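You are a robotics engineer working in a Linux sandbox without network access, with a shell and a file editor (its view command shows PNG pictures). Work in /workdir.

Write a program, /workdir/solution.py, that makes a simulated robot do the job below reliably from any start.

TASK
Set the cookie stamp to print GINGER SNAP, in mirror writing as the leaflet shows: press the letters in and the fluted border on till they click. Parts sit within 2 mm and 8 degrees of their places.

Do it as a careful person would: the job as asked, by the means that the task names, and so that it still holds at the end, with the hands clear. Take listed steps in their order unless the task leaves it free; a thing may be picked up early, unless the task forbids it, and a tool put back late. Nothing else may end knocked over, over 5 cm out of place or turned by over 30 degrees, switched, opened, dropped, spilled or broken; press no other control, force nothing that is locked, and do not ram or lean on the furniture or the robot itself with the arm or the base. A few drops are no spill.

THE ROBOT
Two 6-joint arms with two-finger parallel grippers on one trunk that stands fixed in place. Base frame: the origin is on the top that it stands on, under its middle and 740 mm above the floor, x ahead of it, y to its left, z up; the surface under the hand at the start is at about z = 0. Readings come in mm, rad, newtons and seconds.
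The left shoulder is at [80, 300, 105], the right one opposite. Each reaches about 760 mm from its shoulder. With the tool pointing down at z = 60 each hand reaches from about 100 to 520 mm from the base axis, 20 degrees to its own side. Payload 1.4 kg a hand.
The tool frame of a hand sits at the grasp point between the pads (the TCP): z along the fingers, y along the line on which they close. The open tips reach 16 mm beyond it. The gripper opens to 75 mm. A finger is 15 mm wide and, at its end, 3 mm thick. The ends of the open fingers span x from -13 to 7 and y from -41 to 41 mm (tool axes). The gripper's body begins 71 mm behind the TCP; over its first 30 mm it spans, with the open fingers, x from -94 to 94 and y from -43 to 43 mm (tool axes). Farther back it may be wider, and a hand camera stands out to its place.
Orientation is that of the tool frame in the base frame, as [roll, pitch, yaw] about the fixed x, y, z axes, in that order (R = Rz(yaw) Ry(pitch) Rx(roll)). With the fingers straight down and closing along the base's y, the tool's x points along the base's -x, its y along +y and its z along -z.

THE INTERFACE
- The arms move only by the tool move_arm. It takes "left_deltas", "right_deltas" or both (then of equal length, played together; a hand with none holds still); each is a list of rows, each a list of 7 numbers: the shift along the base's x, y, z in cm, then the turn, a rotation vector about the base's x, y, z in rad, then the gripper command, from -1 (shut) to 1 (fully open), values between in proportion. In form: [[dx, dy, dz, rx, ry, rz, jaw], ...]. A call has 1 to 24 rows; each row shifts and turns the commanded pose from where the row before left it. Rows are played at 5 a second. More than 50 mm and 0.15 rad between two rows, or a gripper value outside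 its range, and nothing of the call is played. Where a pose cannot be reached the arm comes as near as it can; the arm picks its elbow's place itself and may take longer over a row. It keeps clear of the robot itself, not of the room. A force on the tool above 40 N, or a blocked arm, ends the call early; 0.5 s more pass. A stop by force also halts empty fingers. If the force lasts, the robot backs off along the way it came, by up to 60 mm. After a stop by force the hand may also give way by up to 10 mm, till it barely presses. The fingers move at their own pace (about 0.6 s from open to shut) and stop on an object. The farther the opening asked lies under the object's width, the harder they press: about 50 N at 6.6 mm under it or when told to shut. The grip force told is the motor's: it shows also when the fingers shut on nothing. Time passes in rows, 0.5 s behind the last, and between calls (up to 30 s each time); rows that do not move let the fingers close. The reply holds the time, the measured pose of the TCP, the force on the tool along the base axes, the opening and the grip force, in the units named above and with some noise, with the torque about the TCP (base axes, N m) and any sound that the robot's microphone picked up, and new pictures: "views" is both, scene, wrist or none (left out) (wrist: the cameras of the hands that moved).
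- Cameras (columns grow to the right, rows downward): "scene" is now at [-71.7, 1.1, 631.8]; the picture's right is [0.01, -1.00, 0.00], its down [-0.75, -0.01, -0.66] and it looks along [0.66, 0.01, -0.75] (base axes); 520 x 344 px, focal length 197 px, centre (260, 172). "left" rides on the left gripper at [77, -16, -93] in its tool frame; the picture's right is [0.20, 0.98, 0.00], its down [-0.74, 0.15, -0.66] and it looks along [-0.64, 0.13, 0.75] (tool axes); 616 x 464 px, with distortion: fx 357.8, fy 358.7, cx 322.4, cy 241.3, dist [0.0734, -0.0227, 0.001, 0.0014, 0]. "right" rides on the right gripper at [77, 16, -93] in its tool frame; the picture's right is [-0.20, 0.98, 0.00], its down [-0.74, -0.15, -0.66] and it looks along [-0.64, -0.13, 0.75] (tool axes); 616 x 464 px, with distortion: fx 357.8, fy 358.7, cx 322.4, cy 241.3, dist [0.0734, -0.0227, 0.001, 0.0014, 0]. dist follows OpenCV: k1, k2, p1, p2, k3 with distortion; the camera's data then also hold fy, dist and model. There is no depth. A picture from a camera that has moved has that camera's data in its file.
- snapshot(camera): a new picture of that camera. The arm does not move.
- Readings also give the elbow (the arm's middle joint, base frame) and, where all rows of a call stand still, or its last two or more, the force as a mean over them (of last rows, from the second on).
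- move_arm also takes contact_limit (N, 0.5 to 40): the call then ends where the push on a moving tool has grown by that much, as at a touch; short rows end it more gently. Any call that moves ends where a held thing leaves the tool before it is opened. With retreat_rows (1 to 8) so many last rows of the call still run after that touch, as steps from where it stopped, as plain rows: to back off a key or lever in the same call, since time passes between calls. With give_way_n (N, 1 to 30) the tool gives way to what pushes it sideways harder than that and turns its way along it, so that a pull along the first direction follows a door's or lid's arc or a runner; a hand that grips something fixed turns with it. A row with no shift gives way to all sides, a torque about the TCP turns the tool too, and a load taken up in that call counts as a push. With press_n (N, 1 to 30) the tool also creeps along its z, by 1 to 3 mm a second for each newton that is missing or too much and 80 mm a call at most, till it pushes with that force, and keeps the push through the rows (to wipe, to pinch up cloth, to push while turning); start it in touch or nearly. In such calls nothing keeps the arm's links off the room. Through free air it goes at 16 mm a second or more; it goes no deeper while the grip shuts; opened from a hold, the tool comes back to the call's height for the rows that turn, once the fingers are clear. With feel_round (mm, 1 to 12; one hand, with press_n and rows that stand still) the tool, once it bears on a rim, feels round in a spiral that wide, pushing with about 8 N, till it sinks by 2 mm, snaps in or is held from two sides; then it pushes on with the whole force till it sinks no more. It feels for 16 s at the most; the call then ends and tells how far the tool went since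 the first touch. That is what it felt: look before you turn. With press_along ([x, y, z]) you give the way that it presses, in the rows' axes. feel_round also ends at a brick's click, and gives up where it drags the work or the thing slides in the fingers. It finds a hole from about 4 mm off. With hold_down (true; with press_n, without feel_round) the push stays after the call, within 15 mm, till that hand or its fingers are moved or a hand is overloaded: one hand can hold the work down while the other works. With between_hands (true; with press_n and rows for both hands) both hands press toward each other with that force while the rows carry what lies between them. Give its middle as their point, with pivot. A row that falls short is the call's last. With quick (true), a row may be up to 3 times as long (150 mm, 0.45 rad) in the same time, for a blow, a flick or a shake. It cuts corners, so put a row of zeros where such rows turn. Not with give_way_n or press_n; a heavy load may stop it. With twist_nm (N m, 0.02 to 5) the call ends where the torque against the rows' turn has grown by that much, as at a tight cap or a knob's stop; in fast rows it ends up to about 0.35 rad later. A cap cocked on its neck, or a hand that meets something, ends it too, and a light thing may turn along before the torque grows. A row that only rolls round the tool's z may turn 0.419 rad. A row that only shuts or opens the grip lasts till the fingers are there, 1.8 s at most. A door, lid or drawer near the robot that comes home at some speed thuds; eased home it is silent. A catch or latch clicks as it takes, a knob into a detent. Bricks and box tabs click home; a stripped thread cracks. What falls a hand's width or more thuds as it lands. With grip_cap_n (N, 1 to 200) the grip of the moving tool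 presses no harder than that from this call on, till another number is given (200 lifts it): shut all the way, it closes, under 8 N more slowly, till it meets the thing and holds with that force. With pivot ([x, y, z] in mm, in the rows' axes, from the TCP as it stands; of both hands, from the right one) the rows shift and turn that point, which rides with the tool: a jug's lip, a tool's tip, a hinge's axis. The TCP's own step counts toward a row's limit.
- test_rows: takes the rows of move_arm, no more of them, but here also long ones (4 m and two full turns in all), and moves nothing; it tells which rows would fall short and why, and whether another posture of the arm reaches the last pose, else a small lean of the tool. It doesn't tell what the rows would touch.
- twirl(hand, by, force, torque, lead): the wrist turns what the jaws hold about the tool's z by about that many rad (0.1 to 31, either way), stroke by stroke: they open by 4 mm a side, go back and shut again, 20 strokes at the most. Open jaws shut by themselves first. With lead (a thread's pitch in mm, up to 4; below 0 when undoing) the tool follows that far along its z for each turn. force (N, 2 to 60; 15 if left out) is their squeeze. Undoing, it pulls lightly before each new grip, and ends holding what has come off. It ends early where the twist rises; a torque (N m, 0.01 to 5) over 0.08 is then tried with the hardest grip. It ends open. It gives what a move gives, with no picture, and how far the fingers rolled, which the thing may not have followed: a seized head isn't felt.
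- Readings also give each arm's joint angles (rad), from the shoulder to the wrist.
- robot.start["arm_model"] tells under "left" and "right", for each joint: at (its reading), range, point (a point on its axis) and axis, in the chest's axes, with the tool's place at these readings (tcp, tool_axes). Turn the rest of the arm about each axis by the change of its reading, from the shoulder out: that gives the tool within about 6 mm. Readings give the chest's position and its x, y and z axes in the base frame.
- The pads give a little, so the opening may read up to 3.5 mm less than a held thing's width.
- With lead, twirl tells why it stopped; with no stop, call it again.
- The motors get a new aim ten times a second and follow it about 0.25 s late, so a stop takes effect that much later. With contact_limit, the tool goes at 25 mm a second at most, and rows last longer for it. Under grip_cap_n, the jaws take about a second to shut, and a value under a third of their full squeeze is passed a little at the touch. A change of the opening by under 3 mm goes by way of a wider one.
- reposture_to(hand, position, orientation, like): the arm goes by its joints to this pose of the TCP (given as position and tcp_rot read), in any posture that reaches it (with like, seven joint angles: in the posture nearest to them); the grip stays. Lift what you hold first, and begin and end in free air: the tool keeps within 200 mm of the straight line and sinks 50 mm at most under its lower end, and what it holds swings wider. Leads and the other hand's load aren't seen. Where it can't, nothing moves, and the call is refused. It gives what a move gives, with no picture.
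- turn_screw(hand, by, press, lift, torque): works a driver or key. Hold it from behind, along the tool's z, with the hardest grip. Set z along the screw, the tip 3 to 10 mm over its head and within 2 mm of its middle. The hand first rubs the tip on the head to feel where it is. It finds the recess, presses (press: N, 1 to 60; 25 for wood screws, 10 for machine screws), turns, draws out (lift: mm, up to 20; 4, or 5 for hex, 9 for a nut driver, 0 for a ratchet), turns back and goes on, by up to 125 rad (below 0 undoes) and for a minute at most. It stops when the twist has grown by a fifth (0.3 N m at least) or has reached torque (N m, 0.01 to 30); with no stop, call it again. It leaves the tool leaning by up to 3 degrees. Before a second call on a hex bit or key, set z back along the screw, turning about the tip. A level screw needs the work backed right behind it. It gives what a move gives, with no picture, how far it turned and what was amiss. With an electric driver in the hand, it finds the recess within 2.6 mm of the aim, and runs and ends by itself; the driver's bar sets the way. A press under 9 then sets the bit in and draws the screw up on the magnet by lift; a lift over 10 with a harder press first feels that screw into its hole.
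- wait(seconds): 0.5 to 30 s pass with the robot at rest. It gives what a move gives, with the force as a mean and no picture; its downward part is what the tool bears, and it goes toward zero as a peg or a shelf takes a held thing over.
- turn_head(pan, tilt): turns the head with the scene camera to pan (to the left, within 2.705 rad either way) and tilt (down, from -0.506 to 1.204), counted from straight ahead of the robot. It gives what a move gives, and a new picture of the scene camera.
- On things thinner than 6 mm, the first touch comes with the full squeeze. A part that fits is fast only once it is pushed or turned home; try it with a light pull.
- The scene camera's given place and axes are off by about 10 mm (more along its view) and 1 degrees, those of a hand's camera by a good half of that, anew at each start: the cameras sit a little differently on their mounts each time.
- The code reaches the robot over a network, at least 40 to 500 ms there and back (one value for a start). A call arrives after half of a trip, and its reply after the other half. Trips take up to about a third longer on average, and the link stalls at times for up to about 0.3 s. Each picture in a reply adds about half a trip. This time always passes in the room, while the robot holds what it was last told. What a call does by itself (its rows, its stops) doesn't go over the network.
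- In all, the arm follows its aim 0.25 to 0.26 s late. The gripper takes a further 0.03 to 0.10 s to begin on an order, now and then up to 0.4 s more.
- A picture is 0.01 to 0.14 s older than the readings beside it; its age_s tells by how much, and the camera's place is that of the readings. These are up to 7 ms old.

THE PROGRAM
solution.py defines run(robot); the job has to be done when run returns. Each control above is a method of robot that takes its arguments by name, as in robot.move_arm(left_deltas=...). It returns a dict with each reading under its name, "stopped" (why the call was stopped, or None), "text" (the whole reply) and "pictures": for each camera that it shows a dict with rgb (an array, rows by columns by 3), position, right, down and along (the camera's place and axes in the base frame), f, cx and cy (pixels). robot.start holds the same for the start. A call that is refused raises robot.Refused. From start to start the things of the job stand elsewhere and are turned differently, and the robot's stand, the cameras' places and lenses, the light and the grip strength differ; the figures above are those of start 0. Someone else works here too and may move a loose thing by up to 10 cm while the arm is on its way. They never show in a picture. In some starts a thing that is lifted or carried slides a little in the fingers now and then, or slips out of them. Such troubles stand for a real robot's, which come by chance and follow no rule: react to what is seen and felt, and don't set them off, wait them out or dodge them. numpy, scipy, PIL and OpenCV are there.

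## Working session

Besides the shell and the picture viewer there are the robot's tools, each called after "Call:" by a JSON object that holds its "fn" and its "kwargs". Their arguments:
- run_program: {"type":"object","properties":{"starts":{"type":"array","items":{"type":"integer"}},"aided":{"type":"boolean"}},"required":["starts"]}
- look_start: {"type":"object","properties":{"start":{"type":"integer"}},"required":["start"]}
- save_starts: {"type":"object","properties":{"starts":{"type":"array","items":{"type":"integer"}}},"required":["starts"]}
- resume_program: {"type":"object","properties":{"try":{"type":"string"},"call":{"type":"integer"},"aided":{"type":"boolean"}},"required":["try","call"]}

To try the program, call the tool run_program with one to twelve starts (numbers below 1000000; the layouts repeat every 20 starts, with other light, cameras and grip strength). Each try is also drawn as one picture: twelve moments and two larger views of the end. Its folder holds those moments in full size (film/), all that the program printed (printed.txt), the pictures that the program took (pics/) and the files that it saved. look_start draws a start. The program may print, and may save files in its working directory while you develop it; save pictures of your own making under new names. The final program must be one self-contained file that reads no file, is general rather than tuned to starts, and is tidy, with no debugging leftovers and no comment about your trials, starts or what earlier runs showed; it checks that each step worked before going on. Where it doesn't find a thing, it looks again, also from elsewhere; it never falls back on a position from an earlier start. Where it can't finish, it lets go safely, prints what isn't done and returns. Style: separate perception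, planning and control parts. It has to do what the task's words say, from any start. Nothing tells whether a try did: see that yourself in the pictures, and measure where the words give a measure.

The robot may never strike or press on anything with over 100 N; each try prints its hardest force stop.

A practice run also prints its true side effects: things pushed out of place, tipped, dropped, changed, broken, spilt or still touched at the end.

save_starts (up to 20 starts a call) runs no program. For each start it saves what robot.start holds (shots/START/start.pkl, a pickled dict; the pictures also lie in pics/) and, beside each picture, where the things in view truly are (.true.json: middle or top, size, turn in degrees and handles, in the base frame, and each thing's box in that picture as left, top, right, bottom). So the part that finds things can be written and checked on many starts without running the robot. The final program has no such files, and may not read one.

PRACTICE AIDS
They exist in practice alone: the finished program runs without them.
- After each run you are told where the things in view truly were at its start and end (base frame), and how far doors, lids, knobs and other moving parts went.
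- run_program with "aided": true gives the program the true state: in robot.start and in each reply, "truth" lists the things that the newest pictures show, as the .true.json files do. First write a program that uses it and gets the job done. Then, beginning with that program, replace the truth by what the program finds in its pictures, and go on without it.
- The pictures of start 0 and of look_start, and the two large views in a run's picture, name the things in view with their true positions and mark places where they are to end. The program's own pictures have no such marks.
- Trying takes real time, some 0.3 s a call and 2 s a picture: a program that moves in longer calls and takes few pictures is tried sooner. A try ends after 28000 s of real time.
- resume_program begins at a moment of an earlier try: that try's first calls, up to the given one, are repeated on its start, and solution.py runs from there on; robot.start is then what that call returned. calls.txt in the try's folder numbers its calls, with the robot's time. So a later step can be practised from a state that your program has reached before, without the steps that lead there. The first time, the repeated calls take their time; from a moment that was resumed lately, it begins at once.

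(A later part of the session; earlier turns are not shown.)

Call:
{"fn": "run_program", "kwargs": {"starts": [200,201,204,205,206,212,213,217,219,203,215,216], "aided": false}}

```text
start 200: the program ran to its end; ended at 622 s after 379 calls; force stops 0; side effects: none; picture: runs/025_start200/film.png
truly, at the start (base frame, mm): cookie stamp block middle [395.0, 90.0, 17.0], turned -90.0 degrees; letter g block middle [367.0, 236.0, 13.0], turned -83.0 degrees; letter i block middle [318.0, -293.0, 17.0], turned 42.0 degrees; letter n block middle [482.0, 233.0, 13.0], turned -96.0 degrees; letter g block middle [512.0, -5.0, 13.0], turned 21.0 degrees; letter e block middle [307.0, 190.0, 13.0], turned 29.0 degrees; letter r block middle [325.0, -142.0, 17.0], turned -141.0 degrees; letter s block middle [462.0, 373.0, 17.0], turned 142.0 degrees; letter n block middle [217.0, -187.0, 17.0], turned 14.0 degrees; letter a block middle [516.0, 43.0, 13.0], turned 37.0 degrees; letter p block middle [539.0, 348.0, 13.0], turned -19.0 degrees; fluted border middle [400.0, -175.0, 18.0], turned -77.0 degrees; letter pan middle [365.0, 385.0, 6.0], turned -90.0 degrees; border pan middle [337.0, -190.0, 6.0], turned -81.0 degrees; cookie stamp leaflet middle [658.0, 173.0, 133.0], turned -89.0 degrees
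truly, at the end (base frame, mm): cookie stamp block middle [395.0, 90.0, 17.0], turned -90.0 degrees; letter g block middle [414.0, 40.0, 37.0], turned -90.0 degrees; letter i block middle [414.0, 60.0, 37.0], turned 90.0 degrees; letter n block middle [414.0, 80.0, 37.0], turned -89.0 degrees; letter g block middle [414.0, 100.0, 37.0], turned -90.0 degrees; letter e block middle [414.0, 120.0, 37.0], turned -90.0 degrees; letter r block middle [414.0, 140.0, 37.0], turned -90.0 degrees; letter s block middle [376.0, 60.0, 37.0], turned 90.0 degrees; letter n block middle [376.0, 80.0, 37.0], turned 90.0 degrees; letter a block middle [516.0, 43.0, 13.0], turned 37.0 degrees; letter p block middle [376.0, 120.0, 37.0], turned -90.0 degrees; fluted border middle [400.0, -175.0, 18.0], turned -77.0 degrees; letter pan middle [365.0, 385.0, 6.0], turned -90.0 degrees; border pan middle [337.0, -190.0, 6.0], turned -81.0 degrees
truly, parts that move: second window handle turns from 0 (shut) to 90 (open) degrees: 0 at the start, 0 to 0 on the way, 0 at the end
Not done: the letters A are not in their sockets; the border is not on.
clicked 9 troubles 1 calls 379 clock 622.3 cpu 167

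start 201: the program ran to its end; ended at 811 s after 543 calls; force stops 0; side effects: none; picture: runs/025_start201/film.png
truly, at the start (base frame, mm): cookie stamp block middle [345.0, 40.0, 17.0], turned -90.0 degrees; letter g block middle [299.0, 172.0, 13.0], turned 89.0 degrees; letter i block middle [466.0, -9.0, 13.0], turned -100.0 degrees; letter n block middle [390.0, 395.0, 17.0], turned -140.0 degrees; letter g block middle [170.0, -74.0, 13.0], turned -111.0 degrees; letter e block middle [230.0, 179.0, 13.0], turned -12.0 degrees; letter r block middle [343.0, -364.0, 17.0], turned -50.0 degrees; letter s block middle [352.0, 288.0, 17.0], turned -68.0 degrees; letter n block middle [431.0, -62.0, 13.0], turned -39.0 degrees; letter a block middle [394.0, 206.0, 13.0], turned -86.0 degrees; letter p block middle [394.0, 434.0, 17.0], turned -173.0 degrees; fluted border middle [398.0, -264.0, 18.0], turned -87.0 degrees; border pan middle [333.0, -267.0, 6.0], turned -91.0 degrees; letter pan middle [300.0, 376.0, 6.0], turned -94.0 degrees; cookie stamp leaflet middle [603.0, 54.0, 133.0], turned -90.0 degrees
truly, at the end (base frame, mm): cookie stamp block middle [345.0, 40.0, 17.0], turned -90.0 degrees; letter g block middle [364.0, 50.0, 37.0], turned -90.0 degrees; letter i block middle [364.0, 10.0, 37.0], turned -90.0 degrees; letter n block middle [364.0, 30.0, 37.0], turned 90.0 degrees; letter g block middle [364.0, -10.0, 37.0], turned -90.0 degrees; letter e block middle [364.0, 70.0, 37.0], turned -91.0 degrees; letter r block middle [364.0, 90.0, 37.0], turned -90.0 degrees; letter s block middle [326.0, 10.0, 37.0], turned -90.0 degrees; letter n block middle [326.0, 30.0, 37.0], turned 90.0 degrees; letter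 a block middle [326.0, 50.0, 37.0], turned -91.0 degrees; letter p block middle [326.0, 70.0, 37.0], turned -90.0 degrees; fluted border middle [345.0, 40.0, 36.0], turned -90.0 degrees; letter pan middle [300.0, 376.0, 6.0], turned -94.0 degrees; border pan middle [333.0, -267.0, 6.0], turned -91.0 degrees
The stamp is set to GINGER SNAP.
clicked 11 troubles 0 calls 543 clock 811.2 cpu 269

start 204: the program ran to its end; ended at 871 s after 644 calls; force stops 0; side effects: none; picture: runs/025_start204/film.png
truly, at the start (base frame, mm): cookie stamp block middle [395.0, 90.0, 17.0], turned -90.0 degrees; letter g block middle [431.0, 388.0, 17.0], turned 57.0 degrees; letter i block middle [328.0, -274.0, 17.0], turned -89.0 degrees; letter n block middle [441.0, 242.0, 13.0], turned 128.0 degrees; letter g block middle [111.0, -90.0, 13.0], turned 167.0 degrees; letter e block middle [508.0, 250.0, 13.0], turned -72.0 degrees; letter r block middle [243.0, -17.0, 13.0], turned 161.0 degrees; letter s block middle [394.0, 459.0, 17.0], turned 50.0 degrees; letter n block middle [546.0, -212.0, 13.0], turned 7.0 degrees; letter a block middle [462.0, 496.0, 17.0], turned -87.0 degrees; letter p block middle [267.0, 147.0, 13.0], turned 104.0 degrees; fluted border middle [462.0, -214.0, 18.0], turned 82.0 degrees; border pan middle [365.0, -205.0, 6.0], turned -90.0 degrees; letter pan middle [351.0, 410.0, 6.0], turned -86.0 degrees; cookie stamp leaflet middle [657.0, 75.0, 133.0], turned -89.0 degrees
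truly, at the end (base frame, mm): cookie stamp block middle [395.0, 90.0, 17.0], turned -90.0 degrees; letter g block middle [414.0, 40.0, 37.0], turned -90.0 degrees; letter i block middle [414.0, 60.0, 37.0], turned -91.0 degrees; letter n block middle [414.0, 80.0, 37.0], turned 90.0 degrees; letter g block middle [414.0, 100.0, 37.0], turned -90.0 degrees; letter e block middle [414.0, 120.0, 37.0], turned -90.0 degrees; letter r block middle [414.0, 140.0, 37.0], turned -90.0 degrees; letter s block middle [376.0, 60.0, 37.0], turned -90.0 degrees; letter n block middle [376.0, 80.0, 37.0], turned 89.0 degrees; letter a block middle [376.0, 100.0, 37.0], turned -90.0 degrees; letter p block middle [376.0, 120.0, 37.0], turned -91.0 degrees; fluted border middle [395.0, 90.0, 36.0], turned 90.0 degrees; letter pan middle [351.0, 410.0, 6.0], turned -86.0 degrees; border pan middle [365.0, -205.0, 6.0], turned -90.0 degrees
The stamp is set to GINGER SNAP.
clicked 11 troubles 4 calls 644 clock 871.1 cpu 220

start 205: the program ran to its end; ended at 875 s after 569 calls; force stops 0; side effects: none; picture: runs/025_start205/film.png
truly, at the start (base frame, mm): cookie stamp block middle [345.0, -110.0, 17.0], turned -90.0 degrees; letter g block middle [298.0, 6.0, 13.0], turned -14.0 degrees; letter i block middle [382.0, -247.0, 13.0], turned 25.0 degrees; letter n block middle [429.0, 295.0, 17.0], turned 11.0 degrees; letter e block middle [197.0, -27.0, 13.0], turned 114.0 degrees; letter r block middle [221.0, -335.0, 17.0], turned -162.0 degrees; letter s block middle [457.0, -117.0, 13.0], turned 126.0 degrees; letter n block middle [156.0, -496.0, 17.0], turned 49.0 degrees; letter a block middle [489.0, 144.0, 13.0], turned 89.0 degrees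; letter p block middle [408.0, 200.0, 17.0], turned 179.0 degrees; fluted border middle [337.0, -411.0, 18.0], turned 83.0 degrees; letter pan middle [305.0, 219.0, 6.0], turned -94.0 degrees; border pan middle [290.0, -426.0, 6.0], turned -100.0 degrees; cookie stamp leaflet middle [596.0, -130.0, 133.0], turned -90.0 degrees
truly, at the end (base frame, mm): cookie stamp block middle [345.0, -110.0, 17.0], turned -90.0 degrees; letter g block middle [364.0, -100.0, 37.0], turned -90.0 degrees; letter i block middle [364.0, -140.0, 37.0], turned 89.0 degrees; letter n block middle [364.0, -120.0, 37.0], turned -90.0 degrees; letter g block middle [364.0, -160.0, 37.0], turned -91.0 degrees; letter e block middle [364.0, -80.0, 37.0], turned -90.0 degrees; letter r block middle [364.0, -60.0, 37.0], turned -90.0 degrees; letter s block middle [326.0, -140.0, 37.0], turned 90.0 degrees; letter n block middle [326.0, -120.0, 37.0], turned -91.0 degrees; letter a block middle [326.0, -100.0, 37.0], turned -90.0 degrees; letter p block middle [326.0, -80.0, 37.0], turned -90.0 degrees; fluted border middle [345.0, -110.0, 36.0], turned 89.0 degrees; border pan middle [290.0, -426.0, 6.0], turned -100.0 degrees; letter pan middle [305.0, 219.0, 6.0], turned -94.0 degrees
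truly, parts that move: second window handle turns from 0 (shut) to 90 (open) degrees: 0 at the start, 0 to 0 on the way, 0 at the end
The stamp is set to GINGER SNAP.
clicked 11 troubles 1 calls 569 clock 875.4 cpu 254

start 206: the program ran to its end; ended at 924 s after 567 calls; force stops 0; side effects: none; picture: runs/025_start206/film.png
truly, at the start (base frame, mm): cookie stamp block middle [395.0, 90.0, 17.0], turned -90.0 degrees; letter g block middle [416.0, 238.0, 13.0], turned -35.0 degrees; letter i block middle [337.0, -193.0, 17.0], turned -86.0 degrees; letter n block middle [449.0, 288.0, 17.0], turned 10.0 degrees; letter g block middle [210.0, 8.0, 13.0], turned -100.0 degrees; letter e block middle [559.0, 320.0, 13.0], turned -138.0 degrees; letter r block middle [228.0, -178.0, 17.0], turned -81.0 degrees; letter s block middle [382.0, 449.0, 17.0], turned 171.0 degrees; letter n block middle [482.0, 117.0, 13.0], turned 152.0 degrees; letter a block middle [176.0, 156.0, 13.0], turned 123.0 degrees; letter p block middle [472.0, 340.0, 17.0], turned 160.0 degrees; fluted border middle [421.0, -207.0, 18.0], turned -88.0 degrees; border pan middle [355.0, -210.0, 6.0], turned -92.0 degrees; letter pan middle [345.0, 395.0, 6.0], turned -91.0 degrees; cookie stamp leaflet middle [656.0, 81.0, 133.0], turned -90.0 degrees
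truly, at the end (base frame, mm): cookie stamp block middle [395.0, 90.0, 17.0], turned -90.0 degrees; letter g block middle [414.0, 40.0, 37.0], turned -90.0 degrees; letter i block middle [414.0, 60.0, 37.0], turned -90.0 degrees; letter n block middle [414.0, 80.0, 37.0], turned -90.0 degrees; letter g block middle [414.0, 100.0, 37.0], turned -90.0 degrees; letter e block middle [414.0, 120.0, 37.0], turned -91.0 degrees; letter r block middle [414.0, 140.0, 37.0], turned -90.0 degrees; letter s block middle [376.0, 60.0, 37.0], turned 90.0 degrees; letter n block middle [376.0, 80.0, 37.0], turned 91.0 degrees; letter a block middle [376.0, 100.0, 37.0], turned -90.0 degrees; letter p block middle [376.0, 120.0, 37.0], turned -90.0 degrees; fluted border middle [395.0, 90.0, 36.0], turned -90.0 degrees; letter pan middle [345.0, 395.0, 6.0], turned -91.0 degrees; border pan middle [355.0, -210.0, 6.0], turned -92.0 degrees
truly, parts that move: second window handle turns from 0 (shut) to 90 (open) degrees: 0 at the start, 0 to 0 on the way, 0 at the end
The stamp is set to GINGER SNAP.
clicked 11 troubles 0 calls 567 clock 923.5 cpu 213

start 212: the program ran to its end; ended at 927 s after 497 calls; force stops 0; side effects: none; picture: runs/025_start212/film.png
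truly, at the start (base frame, mm): cookie stamp block middle [376.0, -94.0, 17.0], turned -90.0 degrees; letter g block middle [376.0, 256.0, 17.0], turned -46.0 degrees; letter i block middle [170.0, -253.0, 13.0], turned 155.0 degrees; letter n block middle [484.0, 17.0, 13.0], turned 31.0 degrees; letter e block middle [495.0, 80.0, 13.0], turned -153.0 degrees; letter r block middle [488.0, -234.0, 13.0], turned -117.0 degrees; letter s block middle [280.0, 3.0, 13.0], turned 18.0 degrees; letter n block middle [426.0, -222.0, 13.0], turned -116.0 degrees; letter a block middle [375.0, 208.0, 17.0], turned -113.0 degrees; letter p block middle [463.0, -27.0, 13.0], turned 22.0 degrees; fluted border middle [393.0, -453.0, 18.0], turned -92.0 degrees; letter pan middle [315.0, 185.0, 6.0], turned -90.0 degrees; border pan middle [328.0, -451.0, 6.0], turned -96.0 degrees; cookie stamp leaflet middle [621.0, -114.0, 133.0], turned -90.0 degrees
truly, at the end (base frame, mm): cookie stamp block middle [377.0, -95.0, 17.0], turned -90.0 degrees; letter g block middle [396.0, -85.0, 37.0], turned -90.0 degrees; letter i block middle [395.0, -125.0, 37.0], turned 89.0 degrees; letter n block middle [358.0, -104.0, 37.0], turned 89.0 degrees; letter g block middle [395.0, -145.0, 37.0], turned -90.0 degrees; letter e block middle [396.0, -65.0, 37.0], turned -91.0 degrees; letter r block middle [396.0, -45.0, 37.0], turned -90.0 degrees; letter s block middle [357.0, -124.0, 37.0], turned 89.0 degrees; letter n block middle [396.0, -105.0, 37.0], turned -90.0 degrees; letter a block middle [358.0, -84.0, 37.0], turned -90.0 degrees; letter p block middle [358.0, -64.0, 37.0], turned -90.0 degrees; fluted border middle [377.0, -95.0, 36.0], turned -90.0 degrees; border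 pan middle [328.0, -451.0, 6.0], turned -96.0 degrees; letter pan middle [315.0, 185.0, 6.0], turned -90.0 degrees
truly, parts that move: second window handle turns from 0 (shut) to 90 (open) degrees: 0 at the start, 0 to 0 on the way, 0 at the end
The stamp is set to GINGER SNAP.
clicked 11 troubles 0 calls 497 clock 926.6 cpu 208

start 213: the program ran to its end; ended at 777 s after 470 calls; force stops 0; side effects: none; picture: runs/025_start213/film.png
truly, at the start (base frame, mm): cookie stamp block middle [345.0, 140.0, 17.0], turned -90.0 degrees; letter i block middle [184.0, -170.0, 17.0], turned 73.0 degrees; letter n block middle [422.0, 285.0, 13.0], turned -174.0 degrees; letter g block middle [237.0, -60.0, 17.0], turned 58.0 degrees; letter e block middle [453.0, 143.0, 13.0], turned 159.0 degrees; letter r block middle [408.0, 18.0, 13.0], turned 114.0 degrees; letter s block middle [432.0, 438.0, 17.0], turned 109.0 degrees; letter n block middle [437.0, 65.0, 13.0], turned 133.0 degrees; letter a block middle [442.0, 529.0, 17.0], turned 81.0 degrees; letter p block middle [410.0, 343.0, 17.0], turned -178.0 degrees; fluted border middle [315.0, -189.0, 18.0], turned -103.0 degrees; letter pan middle [315.0, 435.0, 6.0], turned -90.0 degrees; border pan middle [315.0, -155.0, 6.0], turned -90.0 degrees; cookie stamp leaflet middle [592.0, 140.0, 133.0], turned -87.0 degrees
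truly, at the end (base frame, mm): cookie stamp block middle [345.0, 140.0, 17.0], turned -90.0 degrees; letter g block middle [364.0, 90.0, 37.0], turned -89.0 degrees; letter i block middle [364.0, 110.0, 37.0], turned 90.0 degrees; letter n block middle [326.0, 130.0, 37.0], turned 90.0 degrees; letter g block middle [364.0, 150.0, 37.0], turned -89.0 degrees; letter e block middle [364.0, 170.0, 37.0], turned -90.0 degrees; letter r block middle [364.0, 190.0, 37.0], turned -90.0 degrees; letter s block middle [326.0, 110.0, 37.0], turned 90.0 degrees; letter n block middle [364.0, 130.0, 37.0], turned 90.0 degrees; letter a block middle [326.0, 150.0, 37.0], turned -90.0 degrees; letter p block middle [326.0, 170.0, 37.0], turned -90.0 degrees; fluted border middle [345.0, 140.0, 36.0], turned -90.0 degrees; letter pan middle [315.0, 435.0, 6.0], turned -90.0 degrees; border pan middle [315.0, -155.0, 6.0], turned -90.0 degrees
truly, parts that move: second window handle turns from 0 (shut) to 90 (open) degrees: 0 at the start, 0 to 0 on the way, 0 at the end
The stamp is set to GINGER SNAP.
clicked 11 troubles 0 calls 470 clock 776.4 cpu 192

start 217: the program ran to its end; ended at 808 s after 642 calls; force stops 0; side effects: none; picture: runs/025_start217/film.png
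truly, at the start (base frame, mm): cookie stamp block middle [395.0, 40.0, 17.0], turned -90.0 degrees; letter g block middle [445.0, 326.0, 17.0], turned 90.0 degrees; letter i block middle [105.0, -173.0, 13.0], turned -94.0 degrees; letter n block middle [216.0, 162.0, 13.0], turned -52.0 degrees; letter g block middle [451.0, -82.0, 13.0], turned -21.0 degrees; letter e block middle [489.0, 363.0, 17.0], turned -105.0 degrees; letter r block middle [240.0, -177.0, 17.0], turned 4.0 degrees; letter s block middle [433.0, 150.0, 13.0], turned 168.0 degrees; letter n block middle [330.0, -242.0, 17.0], turned -100.0 degrees; letter a block middle [504.0, 116.0, 13.0], turned -64.0 degrees; letter p block middle [506.0, 49.0, 13.0], turned -145.0 degrees; fluted border middle [435.0, -255.0, 18.0], turned -87.0 degrees; border pan middle [370.0, -259.0, 6.0], turned -91.0 degrees; letter pan middle [356.0, 360.0, 6.0], turned -88.0 degrees; cookie stamp leaflet middle [653.0, -10.0, 133.0], turned -94.0 degrees
truly, at the end (base frame, mm): cookie stamp block middle [343.0, 32.0, 17.0], turned -83.0 degrees; letter g block middle [368.0, -15.0, 37.0], turned -83.0 degrees; letter i block middle [365.0, 5.0, 37.0], turned -83.0 degrees; letter n block middle [325.0, 20.0, 37.0], turned -83.0 degrees; letter g block middle [361.0, 44.0, 37.0], turned -83.0 degrees; letter e block middle [358.0, 64.0, 37.0], turned -84.0 degrees; letter r block middle [356.0, 84.0, 37.0], turned -83.0 degrees; letter s block middle [328.0, 0.0, 37.0], turned 98.0 degrees; letter n block middle [363.0, 24.0, 37.0], turned -83.0 degrees; letter a block middle [323.0, 40.0, 37.0], turned -83.0 degrees; letter p block middle [321.0, 60.0, 37.0], turned -84.0 degrees; fluted border middle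 [343.0, 32.0, 36.0], turned -83.0 degrees; letter pan middle [356.0, 360.0, 6.0], turned -88.0 degrees; border pan middle [370.0, -259.0, 6.0], turned -91.0 degrees
The stamp is set to GINGER SNAP.
clicked 11 troubles 1 calls 642 clock 808.1 cpu 221

start 219: the program ran to its end; ended at 788 s after 560 calls; force stops 0; side effects: none; picture: runs/025_start219/film.png
truly, at the start (base frame, mm): cookie stamp block middle [345.0, 140.0, 17.0], turned -90.0 degrees; letter i block middle [351.0, -65.0, 17.0], turned 33.0 degrees; letter n block middle [541.0, 370.0, 13.0], turned 2.0 degrees; letter g block middle [198.0, -127.0, 17.0], turned 77.0 degrees; letter e block middle [368.0, 287.0, 13.0], turned -118.0 degrees; letter r block middle [188.0, -209.0, 17.0], turned -38.0 degrees; letter s block middle [430.0, 204.0, 13.0], turned 164.0 degrees; letter n block middle [404.0, 7.0, 13.0], turned 97.0 degrees; letter a block middle [588.0, 386.0, 13.0], turned 152.0 degrees; letter p block middle [383.0, 350.0, 17.0], turned -163.0 degrees; fluted border middle [385.0, -168.0, 18.0], turned -91.0 degrees; border pan middle [320.0, -167.0, 6.0], turned -95.0 degrees; letter pan middle [315.0, 435.0, 6.0], turned -90.0 degrees; cookie stamp leaflet middle [605.0, 29.0, 133.0], turned -91.0 degrees
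truly, at the end (base frame, mm): cookie stamp block middle [345.0, 140.0, 17.0], turned -90.0 degrees; letter g block middle [364.0, 90.0, 37.0], turned -90.0 degrees; letter i block middle [364.0, 110.0, 37.0], turned -90.0 degrees; letter n block middle [326.0, 130.0, 37.0], turned -90.0 degrees; letter g block middle [364.0, 150.0, 37.0], turned -91.0 degrees; letter e block middle [364.0, 170.0, 37.0], turned -90.0 degrees; letter r block middle [364.0, 190.0, 37.0], turned -90.0 degrees; letter s block middle [326.0, 110.0, 37.0], turned 91.0 degrees; letter n block middle [364.0, 130.0, 37.0], turned 90.0 degrees; letter a block middle [326.0, 150.0, 37.0], turned -90.0 degrees; letter p block middle [326.0, 170.0, 37.0], turned -90.0 degrees; fluted border middle [345.0, 140.0, 36.0], turned -90.0 degrees; letter pan middle [315.0, 435.0, 6.0], turned -90.0 degrees; border pan middle [320.0, -167.0, 6.0], turned -95.0 degrees
truly, parts that move: second window handle turns from 0 (shut) to 90 (open) degrees: 0 at the start, 0 to 0 on the way, 0 at the end
The stamp is set to GINGER SNAP.
clicked 11 troubles 0 calls 560 clock 788.3 cpu 229

start 203: the program ran to its end; ended at 911 s after 595 calls; force stops 0; side effects: none; picture: runs/025_start203/film.png
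truly, at the start (base frame, mm): cookie stamp block middle [425.0, 51.0, 17.0], turned -91.0 degrees; letter g block middle [499.0, 214.0, 8.0], turned -86.0 degrees; letter i block middle [322.0, -226.0, 17.0], turned -83.0 degrees; letter n block middle [423.0, 438.0, 17.0], turned 42.0 degrees; letter g block middle [264.0, -232.0, 17.0], turned 142.0 degrees; letter e block middle [408.0, 385.0, 17.0], turned 71.0 degrees; letter r block middle [543.0, -142.0, 13.0], turned 11.0 degrees; letter s block middle [216.0, 185.0, 13.0], turned 12.0 degrees; letter n block middle [422.0, -335.0, 17.0], turned 90.0 degrees; letter a block middle [477.0, 454.0, 17.0], turned 37.0 degrees; letter p block middle [391.0, 203.0, 13.0], turned -73.0 degrees; fluted border middle [401.0, -241.0, 18.0], turned -82.0 degrees; letter pan middle [360.0, 362.0, 6.0], turned -89.0 degrees; border pan middle [337.0, -251.0, 6.0], turned -86.0 degrees; cookie stamp leaflet middle [654.0, 165.0, 133.0], turned -94.0 degrees
truly, at the end (base frame, mm): cookie stamp block middle [424.0, 50.0, 17.0], turned -91.0 degrees; letter g block middle [443.0, 60.0, 37.0], turned -91.0 degrees; letter i block middle [443.0, 20.0, 37.0], turned -92.0 degrees; letter n block middle [443.0, 40.0, 37.0], turned -91.0 degrees; letter g block middle [442.0, 0.0, 37.0], turned -91.0 degrees; letter e block middle [444.0, 80.0, 37.0], turned -91.0 degrees; letter r block middle [444.0, 100.0, 37.0], turned -91.0 degrees; letter s block middle [405.0, 21.0, 37.0], turned -91.0 degrees; letter n block middle [405.0, 41.0, 37.0], turned 89.0 degrees; letter a block middle [405.0, 61.0, 37.0], turned -91.0 degrees; letter p block middle [406.0, 81.0, 37.0], turned -91.0 degrees; fluted border middle [424.0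, 50.0, 36.0], turned -91.0 degrees; letter pan middle [360.0, 362.0, 6.0], turned -89.0 degrees; border pan middle [337.0, -251.0, 6.0], turned -86.0 degrees
The stamp is set to GINGER SNAP.
clicked 11 troubles 3 calls 595 clock 911.2 cpu 226

start 215: the program ran to its end; ended at 1006 s after 610 calls; force stops 0; side effects: none; picture: runs/025_start215/film.png
truly, at the start (base frame, mm): cookie stamp block middle [395.0, 40.0, 17.0], turned -90.0 degrees; letter g block middle [482.0, 156.0, 13.0], turned -45.0 degrees; letter i block middle [555.0, -129.0, 14.0], turned 116.0 degrees; letter n block middle [395.0, 243.0, 17.0], turned -106.0 degrees; letter g block middle [322.0, -252.0, 17.0], turned 157.0 degrees; letter e block middle [379.0, 171.0, 13.0], turned 124.0 degrees; letter r block middle [470.0, -153.0, 17.0], turned -174.0 degrees; letter s block middle [444.0, 446.0, 17.0], turned 78.0 degrees; letter n block middle [391.0, -357.0, 17.0], turned 124.0 degrees; letter a block middle [453.0, 318.0, 17.0], turned 63.0 degrees; letter p block middle [475.0, 265.0, 17.0], turned 154.0 degrees; fluted border middle [442.0, -254.0, 18.0], turned -85.0 degrees; border pan middle [377.0, -260.0, 6.0], turned -89.0 degrees; letter pan middle [357.0, 342.0, 6.0], turned -90.0 degrees; cookie stamp leaflet middle [664.0, 28.0, 133.0], turned -90.0 degrees
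truly, at the end (base frame, mm): cookie stamp block middle [395.0, 40.0, 17.0], turned -90.0 degrees; letter g block middle [414.0, 50.0, 37.0], turned -90.0 degrees; letter i block middle [414.0, 10.0, 37.0], turned 90.0 degrees; letter n block middle [414.0, 30.0, 37.0], turned 90.0 degrees; letter g block middle [414.0, -10.0, 37.0], turned -90.0 degrees; letter e block middle [414.0, 70.0, 37.0], turned -90.0 degrees; letter r block middle [414.0, 90.0, 37.0], turned -90.0 degrees; letter s block middle [376.0, 10.0, 37.0], turned -90.0 degrees; letter n block middle [376.0, 30.0, 37.0], turned -91.0 degrees; letter a block middle [376.0, 50.0, 37.0], turned -90.0 degrees; letter p block middle [376.0, 70.0, 37.0], turned -90.0 degrees; fluted border middle [395.0, 40.0, 36.0], turned -90.0 degrees; letter pan middle [357.0, 342.0, 6.0], turned -90.0 degrees; border pan middle [377.0, -259.0, 6.0], turned -89.0 degrees
The stamp is set to GINGER SNAP.
clicked 11 troubles 0 calls 610 clock 1006.1 cpu 233

start 216: the program ran to its end; ended at 935 s after 671 calls; force stops 0; side effects: none; picture: runs/025_start216/film.png
truly, at the start (base frame, mm): cookie stamp block middle [395.0, -160.0, 17.0], turned -90.0 degrees; letter g block middle [534.0, 172.0, 8.0], turned -176.0 degrees; letter n block middle [400.0, 239.0, 17.0], turned -69.0 degrees; letter g block middle [235.0, -513.0, 17.0], turned -53.0 degrees; letter e block middle [390.0, 56.0, 17.0], turned 160.0 degrees; letter r block middle [220.0, -244.0, 13.0], turned 100.0 degrees; letter s block middle [392.0, 134.0, 17.0], turned 6.0 degrees; letter n block middle [161.0, -534.0, 13.0], turned -143.0 degrees; letter a block middle [467.0, 246.0, 17.0], turned -41.0 degrees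; letter p block middle [244.0, -119.0, 13.0], turned 103.0 degrees; fluted border middle [432.0, -472.0, 18.0], turned -90.0 degrees; letter pan middle [355.0, 135.0, 6.0], turned -85.0 degrees; border pan middle [367.0, -473.0, 6.0], turned -94.0 degrees; cookie stamp leaflet middle [656.0, -239.0, 133.0], turned -94.0 degrees
truly, at the end (base frame, mm): cookie stamp block middle [395.0, -160.0, 17.0], turned -90.0 degrees; letter g block middle [414.0, -150.0, 37.0], turned -90.0 degrees; letter i block middle [414.0, -190.0, 37.0], turned 90.0 degrees; letter n block middle [376.0, -170.0, 37.0], turned -91.0 degrees; letter g block middle [414.0, -210.0, 37.0], turned -90.0 degrees; letter e block middle [414.0, -130.0, 37.0], turned -90.0 degrees; letter r block middle [414.0, -110.0, 37.0], turned -91.0 degrees; letter s block middle [376.0, -190.0, 37.0], turned 90.0 degrees; letter n block middle [414.0, -170.0, 37.0], turned -90.0 degrees; letter a block middle [376.0, -150.0, 37.0], turned -89.0 degrees; letter p block middle [376.0, -130.0, 37.0], turned -91.0 degrees; fluted border middle [395.0, -160.0, 36.0], turned -90.0 degrees; border pan middle [367.0, -473.0, 6.0], turned -94.0 degrees; letter pan middle [355.0, 135.0, 6.0], turned -85.0 degrees
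truly, parts that move: second window handle turns from 0 (shut) to 90 (open) degrees: 0 at the start, 0 to 0 on the way, 0 at the end
The stamp is set to GINGER SNAP.
clicked 11 troubles 1 calls 671 clock 935.3 cpu 259
```

```bash
cd /workdir; cp -r runs/025_* keep/; for s in 200 204 205 217 203 216; do echo == $s; grep -E "TROUBLE|forget|unseat" keep/025_start$s/log.txt | cut -c1-140; done; grep -n "install" keep/025_start200/log.txt | cut -c1-120
```

```text
== 200
 377   616        TROUBLE it lies otherwise than thought
== 204
 136   210        TROUBLE the stamp or the part has moved
 138   215      TROUBLE it has slid in the fingers
 416   582        forget P(293.7,111.9,83.8 h-151 l7) -> None
 416   582        TROUBLE it slipped out of the fingers
 431   608      TROUBLE it has slid in the fingers
== 205
 106   231        forget I(384.2,-245.7,0.8 h26 l0) -> None
 106   231        forget I(384.2,-245.7,0.8 h26 l0) -> None
 106   231        TROUBLE it is not where it was
== 217
 191   292        TROUBLE it lies otherwise than thought
== 203
 169   342      TROUBLE the grip missed
 173   351        forget ?(233.7,5.9,13.1 h60 l89) -> None
 173   351        TROUBLE it is not where it was
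 223   407      forget ?(169.3,-1.2,2.9 h150 l21) -> None
 223   407      TROUBLE it slipped out of the fingers
== 216
 261   456      forget A(470.3,251.2,5.5 h-39 l1) -> None
 516   768      TROUBLE it does not go in
140:  52   148  install G (19.0,-50.0,-10.0 h-90 l0) 0
165:  74   183  <- install True
169:  74   183  install I (19.0,-30.0,-10.0 h-90 l0) 1
193:  97   222  <- install True
197:  97   222  install N (19.0,-10.0,-10.0 h-90 l0) 2
222: 128   263  <- install True
226: 128   263  install G (19.0,10.0,-10.0 h-90 l0) 3
255: 158   314  <- install True
259: 158   314  install E (19.0,30.0,-10.0 h-90 l0) 4
282: 179   349  <- install True
286: 179   349  install R (19.0,50.0,-10.0 h-90 l0) 5
310: 202   385  <- install True
314: 202   385  install S (-19.0,-30.0,-10.0 h-90 l0) 6
337: 224   424  <- install True
341: 224   424  install N (-19.0,-10.0,-10.0 h-90 l0) 7
365: 256   464  <- install True
369: 256   464  install A (-19.0,10.0,-10.0 h-90 l0) 8
371: 256   464  <- install False
372: 256   464  install P (-19.0,30.0,-10.0 h-90 l0) 9
399: 280   506  <- install True
517: 375   614  install A (-19.0,10.0,-10.0 h-90 l0) 8
524: 378   618  <- install False
525: 378   618  install A (-19.0,10.0,-10.0 h-90 l0) 8
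527: 378   618  <- install False
528: 378   618  install A (-19.0,10.0,-10.0 h-90 l0) 8
530: 378   618  <- install False
```

```bash
cd /workdir; sed -n '95,140p;360,375p;510,535p' keep/025_start200/log.txt | cut -c1-260
```

```text
  35    85  SEE#25 st(384.2,89.2,34.3 h-0 l1) G(501,-7|1.5) A(505,41|1.5) N(472,232|0.7) | known GAbEGN  1.0s
  35    85  find_tipped  -> Fit 0.00 0 (361.5,141.5,10.0 h0 l90)
  35    85  find_tipped  -> Fit 0.00 58 (331.7,124.3,60.4 h170 l178)
  35    85  find_tipped  -> Fit 0.00 54 (340.7,131.9,51.3 h-155 l178)
  35    85  find_tipped  -> Fit 0.00 0 (392.4,56.4,10.0 h0 l90)
  35    85  find_tipped  -> Fit 0.00 48 (367.9,54.1,44.2 h4 l94)
  35    85  find_tipped  -> Fit 0.00 44 (382.1,58.8,33.3 h-1 l90)
  35    85  SEE#27 st(382.0,89.5,35.1 h0 l1) G(499,-5|1.5) A(504,43|1.5) E(296,191|1.5) G(356,237|1.5) N(470,233|0.8) | known GAbEGN  4.2s
  35    85  SEE#29 st(383.7,88.4,33.0 h0 l1) G(356,234|1.5) R(313,-145|1.0) | known GAbEGNR  1.1s
  35    85  SEE#31 st(381.1,89.4,33.3 h0 l1) E(291,194|1.5) G(353,237|1.5) N(468,232|0.9) | known GAbEGNR  1.3s
  35    85  find_tipped  -> Fit 0.00 0 (389.1,74.5,10.0 h0 l90)
  35    85  find_tipped  -> Fit 0.00 50 (370.3,73.1,44.1 h6 l93)
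  35    85  find_tipped  -> Fit 0.00 44 (382.9,76.2,33.4 h-2 l90)
  35    85  find_tipped  -> Fit 0.00 0 (386.5,92.5,10.0 h0 l90)
  35    85  find_tipped  -> Fit 0.00 48 (370.0,91.2,44.4 h7 l94)
  35    85  find_tipped  -> Fit 0.00 44 (382.6,95.2,33.6 h-2 l91)
  35    85  find_tipped  -> Fit 0.00 0 (358.2,144.0,10.0 h0 l90)
  35    85  find_tipped  -> Fit 0.00 56 (333.8,133.3,42.1 h1 l89)
  35    85  find_tipped  -> Fit 0.00 48 (341.7,140.9,33.1 h1 l89)
  35    85  SEE#33 st(382.2,90.8,34.5 h0 l1) G(498,-4|1.5) A(503,43|1.5) bo(387,-173|0.0) R(313,-142|1.5) | known GAbEGNR  6.6s
  35    85  SEE#35 st(383.1,89.3,34.4 h-0 l0) E(295,190|1.5) G(356,235|1.5) N(471,231|1.5) | known GAbEGNR  0.9s
  35    85  go_to_view 8 [right]
  36   119  <- go_to_view True
  37   119  SEE#37 nostamp bo(387,-177|0.0) N(203,-188|0.9) I(305,-295|1.0) | known GAbEGNRNI  1.2s
  37   119  go_to_view 8 [right]
  38   123  <- go_to_view True
  39   123  SEE#39 nostamp bo(388,-177|0.0) | known GAbEGNRNI  0.6s
  39   123  go_to_view 8 [right]
  40   127  <- go_to_view True
  41   127  SEE#41 nostamp I(304,-296|1.5) | known GAbEGNRNI  0.7s
  41   127  go_to_view 8 [right]
  42   131  <- go_to_view True
  43   131  SEE#43 nostamp bo(386,-175|0.0) R(311,-143|1.5) N(202,-187|1.5) I(305,-294|1.5) | known GAbEGNRNI  1.3s
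  43   131  go_to_view 8 [right]
  44   135  <- go_to_view True
  45   135  SEE#45 nostamp  | known GAbEGNRNI  0.6s
  45   135  go_to_view 8 [right]
  46   139  <- go_to_view True
  47   139  SEE#47 nostamp bo(387,-176|0.0) R(311,-144|1.5) | known GAbEGNRNI  1.1s
  47   139  go_to_view 8 [right]
  48   142  <- go_to_view True
  49   142  SEE#49 nostamp bo(388,-177|0.0) R(311,-145|1.5) | known GAbEGNRNI  1.3s
  49   142  go_to_view 8 [left]
  51   148  <- go_to_view True
  52   148  SEE#52 nostamp P(523,350|0.2) S(444,375|0.8) | known GAbEGNRNIPS  0.6s
  52   148  install G (19.0,-50.0,-10.0 h-90 l0) 0
 253   461      hear snap -> None
 253   461      push 3 -> None
 253   461      let_go 
 255   464      <- let_go N(362.1,80.2,23.8 h90 l1)
 256   464      SEE#256 st(380.4,90.2,33.4 h0 l1)  | known AbP  0.9s
 256   464  <- install True
 256   464  in_seat 7
 256   464    check_socket  -> 0.13
 256   464  <- in_seat True
 256   464  install A (-19.0,10.0,-10.0 h-90 l0) 8
 256   464    choose_pick  -> Pick inf None A(504.6,42.0,0.6 h38 l2) False
 256   464  <- install False
 256   464  install P (-19.0,30.0,-10.0 h-90 l0) 9
 256   464    go_to_view 0.00 None
 258   474    <- go_to_view True
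 259   474    SEE#259 nostamp P(526,350|1.3) | known AbP  0.6s
 366   603      SEE#366 st(381.9,89.5,35.4 h-0 l1) A(503,41|1.5) | known Ab  0.8s
 368   606      lower (29, 19) err [0.5 0.4 0.1] True
 369   606      SEE#369 st(382.8,88.4,35.6 h-0 l1) A(508,37|1.5) | known Ab  0.8s
 371   609      lower (12, 6) err [0.5 0.6 0.1] True
 372   609      SEE#372 st(381.6,88.4,34.5 h-0 l1) A(500,42|1.5) | known Ab  0.9s
 373   612    ** move_arm [] ([374.9, 105.1, 66.3], [-0.7, -3.2, 21.7], 0.0) 14
 373   612    push 14 -> None
 375   614  install A (-19.0,10.0,-10.0 h-90 l0) 8
 375   614    choose_pick  -> Pick 26.7 left A(499.6,42.5,1.1 h39 l1) (501.1,41.1,17.6 tilt19)
 375   614    pick_up Pick 26.7 left A(499.6,42.5,1.1 h39 l1) (501.1,41.1,17.6 tilt19)
 375   614      hover_over 
 377   616        SEE#377 nostamp A(507,41|1.5) | known Ab  0.7s
 377   616        TROUBLE it lies otherwise than thought
 378   618    choose_pick  -> Pick inf None A(507.1,40.9,-2.6 h37 l0) False
 378   618  <- install False
 378   618  install A (-19.0,10.0,-10.0 h-90 l0) 8
 378   618    choose_pick  -> Pick inf None A(507.1,40.9,-2.6 h37 l0) False
 378   618  <- install False
 378   618  install A (-19.0,10.0,-10.0 h-90 l0) 8
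 378   618    choose_pick  -> Pick inf None A(507.1,40.9,-2.6 h37 l0) False
 378   618  <- install False
 378   618  finish 
```

View /workdir/keep/025_start200/film.png

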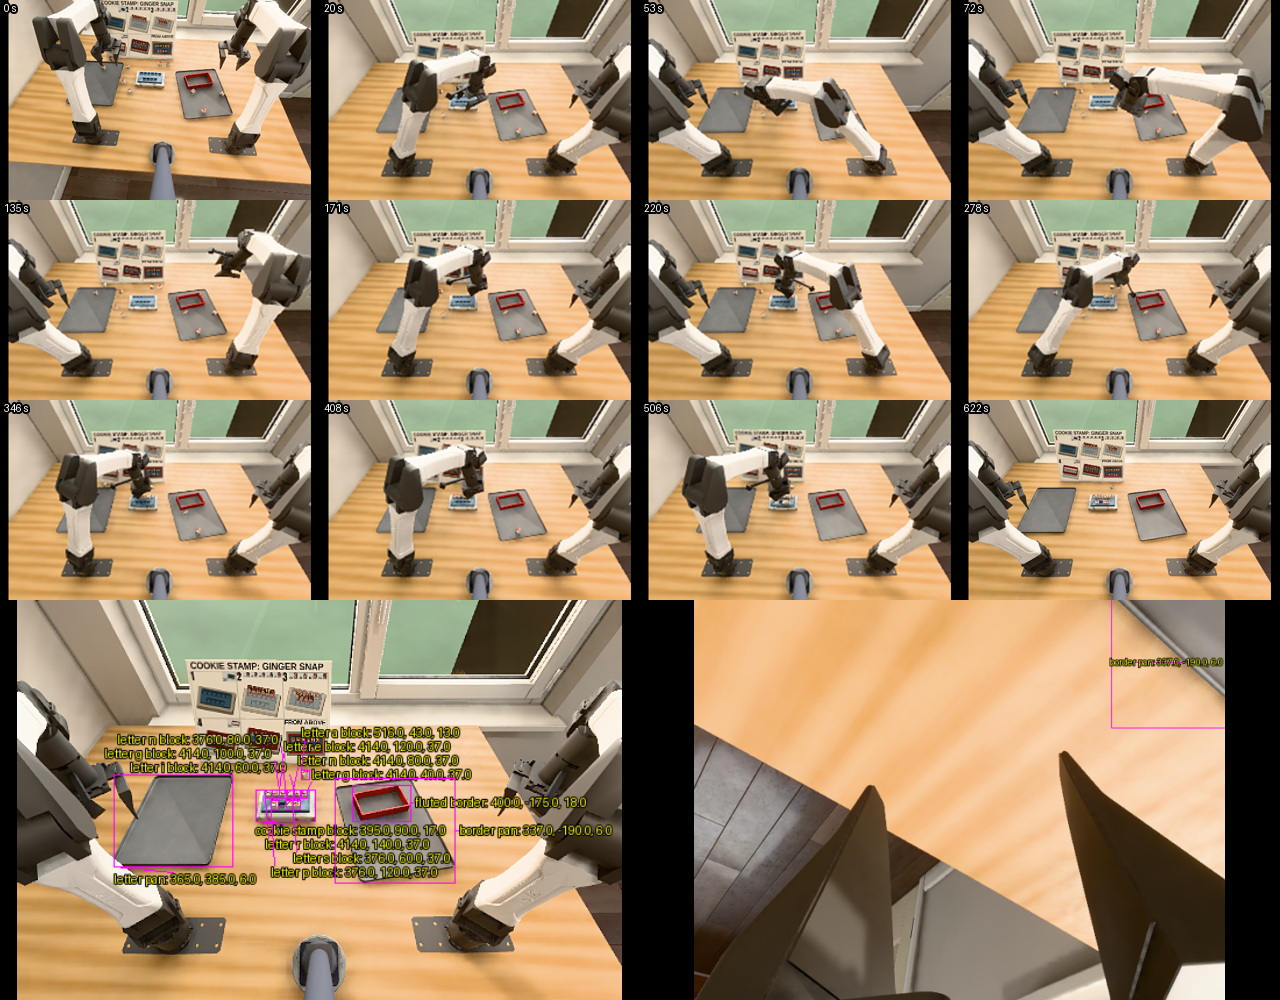

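```bash
cd /workdir; cat t8.py; cat rl.py; cat rep.py | head -60; cat cr2.py | head -50
```

```text
from t3 import *
def world_of(s):
    L=layout(s); g=lambda n:[t for t in L if n in t['name']][0]
    W=World(truthpose(g('leaflet'),'lf'),truthpose(g('stamp block'),'st'),(660+g('stamp block')['centre'][1],660-g('stamp block')['centre'][1])); W.leaflet_doubt=0; W.bare[:]=1
    for t in L:
        if t['name'].endswith('pan'):
            q=np.abs(apply(inv(pose(t['centre'])@spin(Z,t['yaw'])),TABLE.reshape(-1,3))[:,:2]); W.bare[(q<np.array(t['size'][:2])/2).all(1).reshape(W.bare.shape)]=0
        elif t['name'].startswith('letter'):
            M=truthpose(t,'l'); n=t['name'][7].upper()
            if t['tilt']>20: M=pose(t['centre'])@spin(Z,{3:90,15:0,16:0}[s])@spin(Y,t['tilt'])@shift(0,0,-13); n='?'
            W.parts.append(Part(n,M))
    W.parts.append(Part(BORDER_NAME,truthpose(g('fluted'),'bo')))
    if s==7: W.parts.append(Part('I',shift(140,-334,0)@spin(Z,150)))
    return W
if __name__=='__main__':
  for s in map(int,sys.argv[1:]):
    st=pickle.load(open(f'shots/{s}/start.pkl','rb')); A=[ArmModel(st,h) for h in ('left','right')]; W=world_of(s); P=Planner(W,A,lambda a,t:a.self_gap(a.joints(t))>-38); out=[]; t0=time.time()
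    for k,(name,seat) in enumerate(list(zip(TEXT,SEATS))+[(BORDER_NAME,BORDER_SEAT)]):
        seats=seat@spin(Z,[0,180] if name==BORDER_NAME or name in SAME_UPSIDE_DOWN else [0]); o=name[:2]+':'
        for it in range(5):
            parts=W.named(name) or W.named('?')
            if not parts: o+='-'; W.filled.add(k); break
            pk=min([P.choose_pick(p,seats if p.name==name else ()) for p in parts],key=lambda p:p.cost)
            if pk.cost>=100: o+='FAIL%.0f'%pk.cost; break
            p=pk.part; W.parts.remove(p); put=P.choose_put(pk.arm,p,pk.grip,seats if p.name==name else ())
            o+='%s%.0f/%.0f'%(pk.arm.side[0],tool_tilt(p.pose@pk.grip),pk.cost)
            try:
                pts=np.r_[hand_points(18),apply(inv(pk.grip),p.shape.points[::3,:3])]
                a=pk.arm.within_reach(raised(p.pose@pk.grip,54)); P.route(pk.arm,a,pk.arm.within_reach(raised((W.stamp@put.seat if put.seat is not None else raised(put.pose,10))@pk.grip,44)),pts)
            except Trouble: o+='NOWAY'
            if put.seat is not None: W.filled.add(k); break
            o+='>'; p.pose=put.pose
            if p.name=='?' and lean(p.pose)<25: p.name=name; p.pose=levelled(p.pose,0)
            elif p.name=='?':
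                z=p.pose[:3,2]; p.pose=p.pose@np.eye(4); c=apply(p.pose,MIDDLE); ax=unit(np.cross(z,Z)); p.pose=shift(c[0],c[1],9)@spin(ax,lean(p.pose)-90)@pose(-c)@p.pose
            W.parts.append(p)
        out.append(o)
    print(s,' '.join(out),'%.0fs'%(time.time()-t0),flush=True)
from lib import *
from rp import load
from PIL import Image
import os,sys
_c={}
def rundir(r): return r if '/' in r else sorted(glob.glob(f'/workdir/keep/{r}*') or glob.glob(f'/workdir/runs/{r}*'),key=len)[0]
def looks(r):
    if r not in _c: _c[r]={s['call']:s for s in load(rundir(r)+'/looks.pkl')}
    return _c[r]
def files(r):
    if (r,'f') not in _c:
        fs=sorted((f for f in glob.glob(rundir(r)+'/pics/*.png') if 'scene' not in f and '/000_' not in f),key=lambda f:int(os.path.basename(f).split('_')[0]))
        mine=[x[2]['_call'] for x in load(rundir(r)+'/replies.pkl')[1:] if x[0]=='snapshot']
        _c[r,'f']=dict(zip(mine,fs))
    return _c[r,'f']
def data(r,call,side=None):
    f=files(r)[call]; d=json.load(open(f[:-3]+'json')); d['rgb']=np.array(Image.open(f).convert('RGB')); return d
def state(r,call):
    s=looks(r)[call]; p=Picture(data(r,call,s['side']),s['camera'],s['solids'])
    W=World(s['leaflet'],s['stamp'],s.get('sides',(700,700))); W.framed=s.get('framed',False); W.filled=set(s['filled']); W.parts=[Part(*x) for x in s['parts']]; W.leaflet_doubt=0
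    return p,W,(Part(*s['held']) if s['held'] else None),s
def P(m): return '(%.1f,%.1f,%.1f h%.0f l%.0f)' % (*m[:3, 3], heading(m), lean(m))
def raw(r,calls,cols=3,scale=1,out='tmp/a.png'):
    ims=[]
    for c in calls:
        im=np.ascontiguousarray(data(r,c)['rgb'][::-1,::-1,::-1]); im=cv2.resize(im,None,fx=scale,fy=scale,interpolation=cv2.INTER_AREA); cv2.putText(im,str(c),(5,20),0,.7,(0,255,0),2); ims.append(im)
    tile(ims,cols,out)
def tile(ims,cols=3,out='tmp/a.png'):
    ims=list(ims)
    while len(ims)%cols: ims.append(ims[0]*0)
    cv2.imwrite('/workdir/'+out,np.vstack([np.hstack(ims[i:i+cols]) for i in range(0,len(ims),cols)]))
if __name__=='__main__':
    raw(sys.argv[1],list(map(int,sys.argv[2:])),3 if len(sys.argv)>6 else 2,.75 if len(sys.argv)>6 else 1)
from rl import *
r=sys.argv[1]; a,b=int(sys.argv[2]),int(sys.argv[3]); W=None
for c in [c for c in looks(r) if a<=c<=b]:
    p,W0,held,s=state(r,c)
    if W is None: W=W0
    if set(s['filled'])-W.filled: W.filled|=set(s['filled'])
    if held: W.parts=[q for q in W.parts if norm((q.middle-held.middle)[:2])>20]
    t=time.time(); W.observe(p,held)
    print(c,'st' if W.stamp_seen is p else '--',' '.join('%s(%.0f,%.0f|%.1f)'%(q.name[:2],*q.middle[:2],q.evidence) for q in W.parts if q.seen is p),'|',''.join(q.name[0] for q in W.parts),sorted(W.filled),'%.1f'%(time.time()-t))
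"""replay of the progressive calibration: python cr2.py run side"""
from cr import *
def replay(r,side,verbose=True):
    leaflet,stamp=scene(r); arm,S=shots(r,side); m=arm.model; sol=[placed(LEAFLET_SOLID,leaflet)]; sightings=[]; used=[]; log=[]
    for sh in S[:24]:
        t=time.time(); used.append(sh); p=arm.picture(sh)
        heights = STAMP_HEIGHT + steps(20, 20)
        fit=find_stamp(p,stamp,(),sol,5,heights); ok=fit.share>=.85 and fit.count>=150; miss=0
        if ok:
            m.mount=find_mount([s.data for s in used],m.given_mount,75); sightings.append((sh,p.view@fit.pose))
            stamp,miss=m.calibrate(sightings,fit.pose,200)
            while miss>WORST_MISS and len(sightings)>1:
                del sightings[0]; stamp,miss=m.calibrate(sightings,fit.pose,200)
        if verbose: print(sh.data['_call'],'%.2f'%fit.share,fit.count,P(fit.pose),len(sightings),'%.1f'%miss,P(stamp),'%.1fs'%(time.time()-t))
        log.append('%d%s'%(len(sightings),'' if ok else 'x'))
        if len(sightings)==7: break
    print(r,side,' '.join(log),'miss %.1f'%miss,P(stamp),np.degrees(m.offsets))
if __name__=='__main__':
    if len(sys.argv)>2 and sys.argv[2] in('left','right'): replay(*sys.argv[1:3])
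    else:
        for r in sys.argv[1:]:
            for side in ('left','right'):
                try: replay(r,side,False)
                except Exception as e: print(r,side,repr(e)[:80])
```

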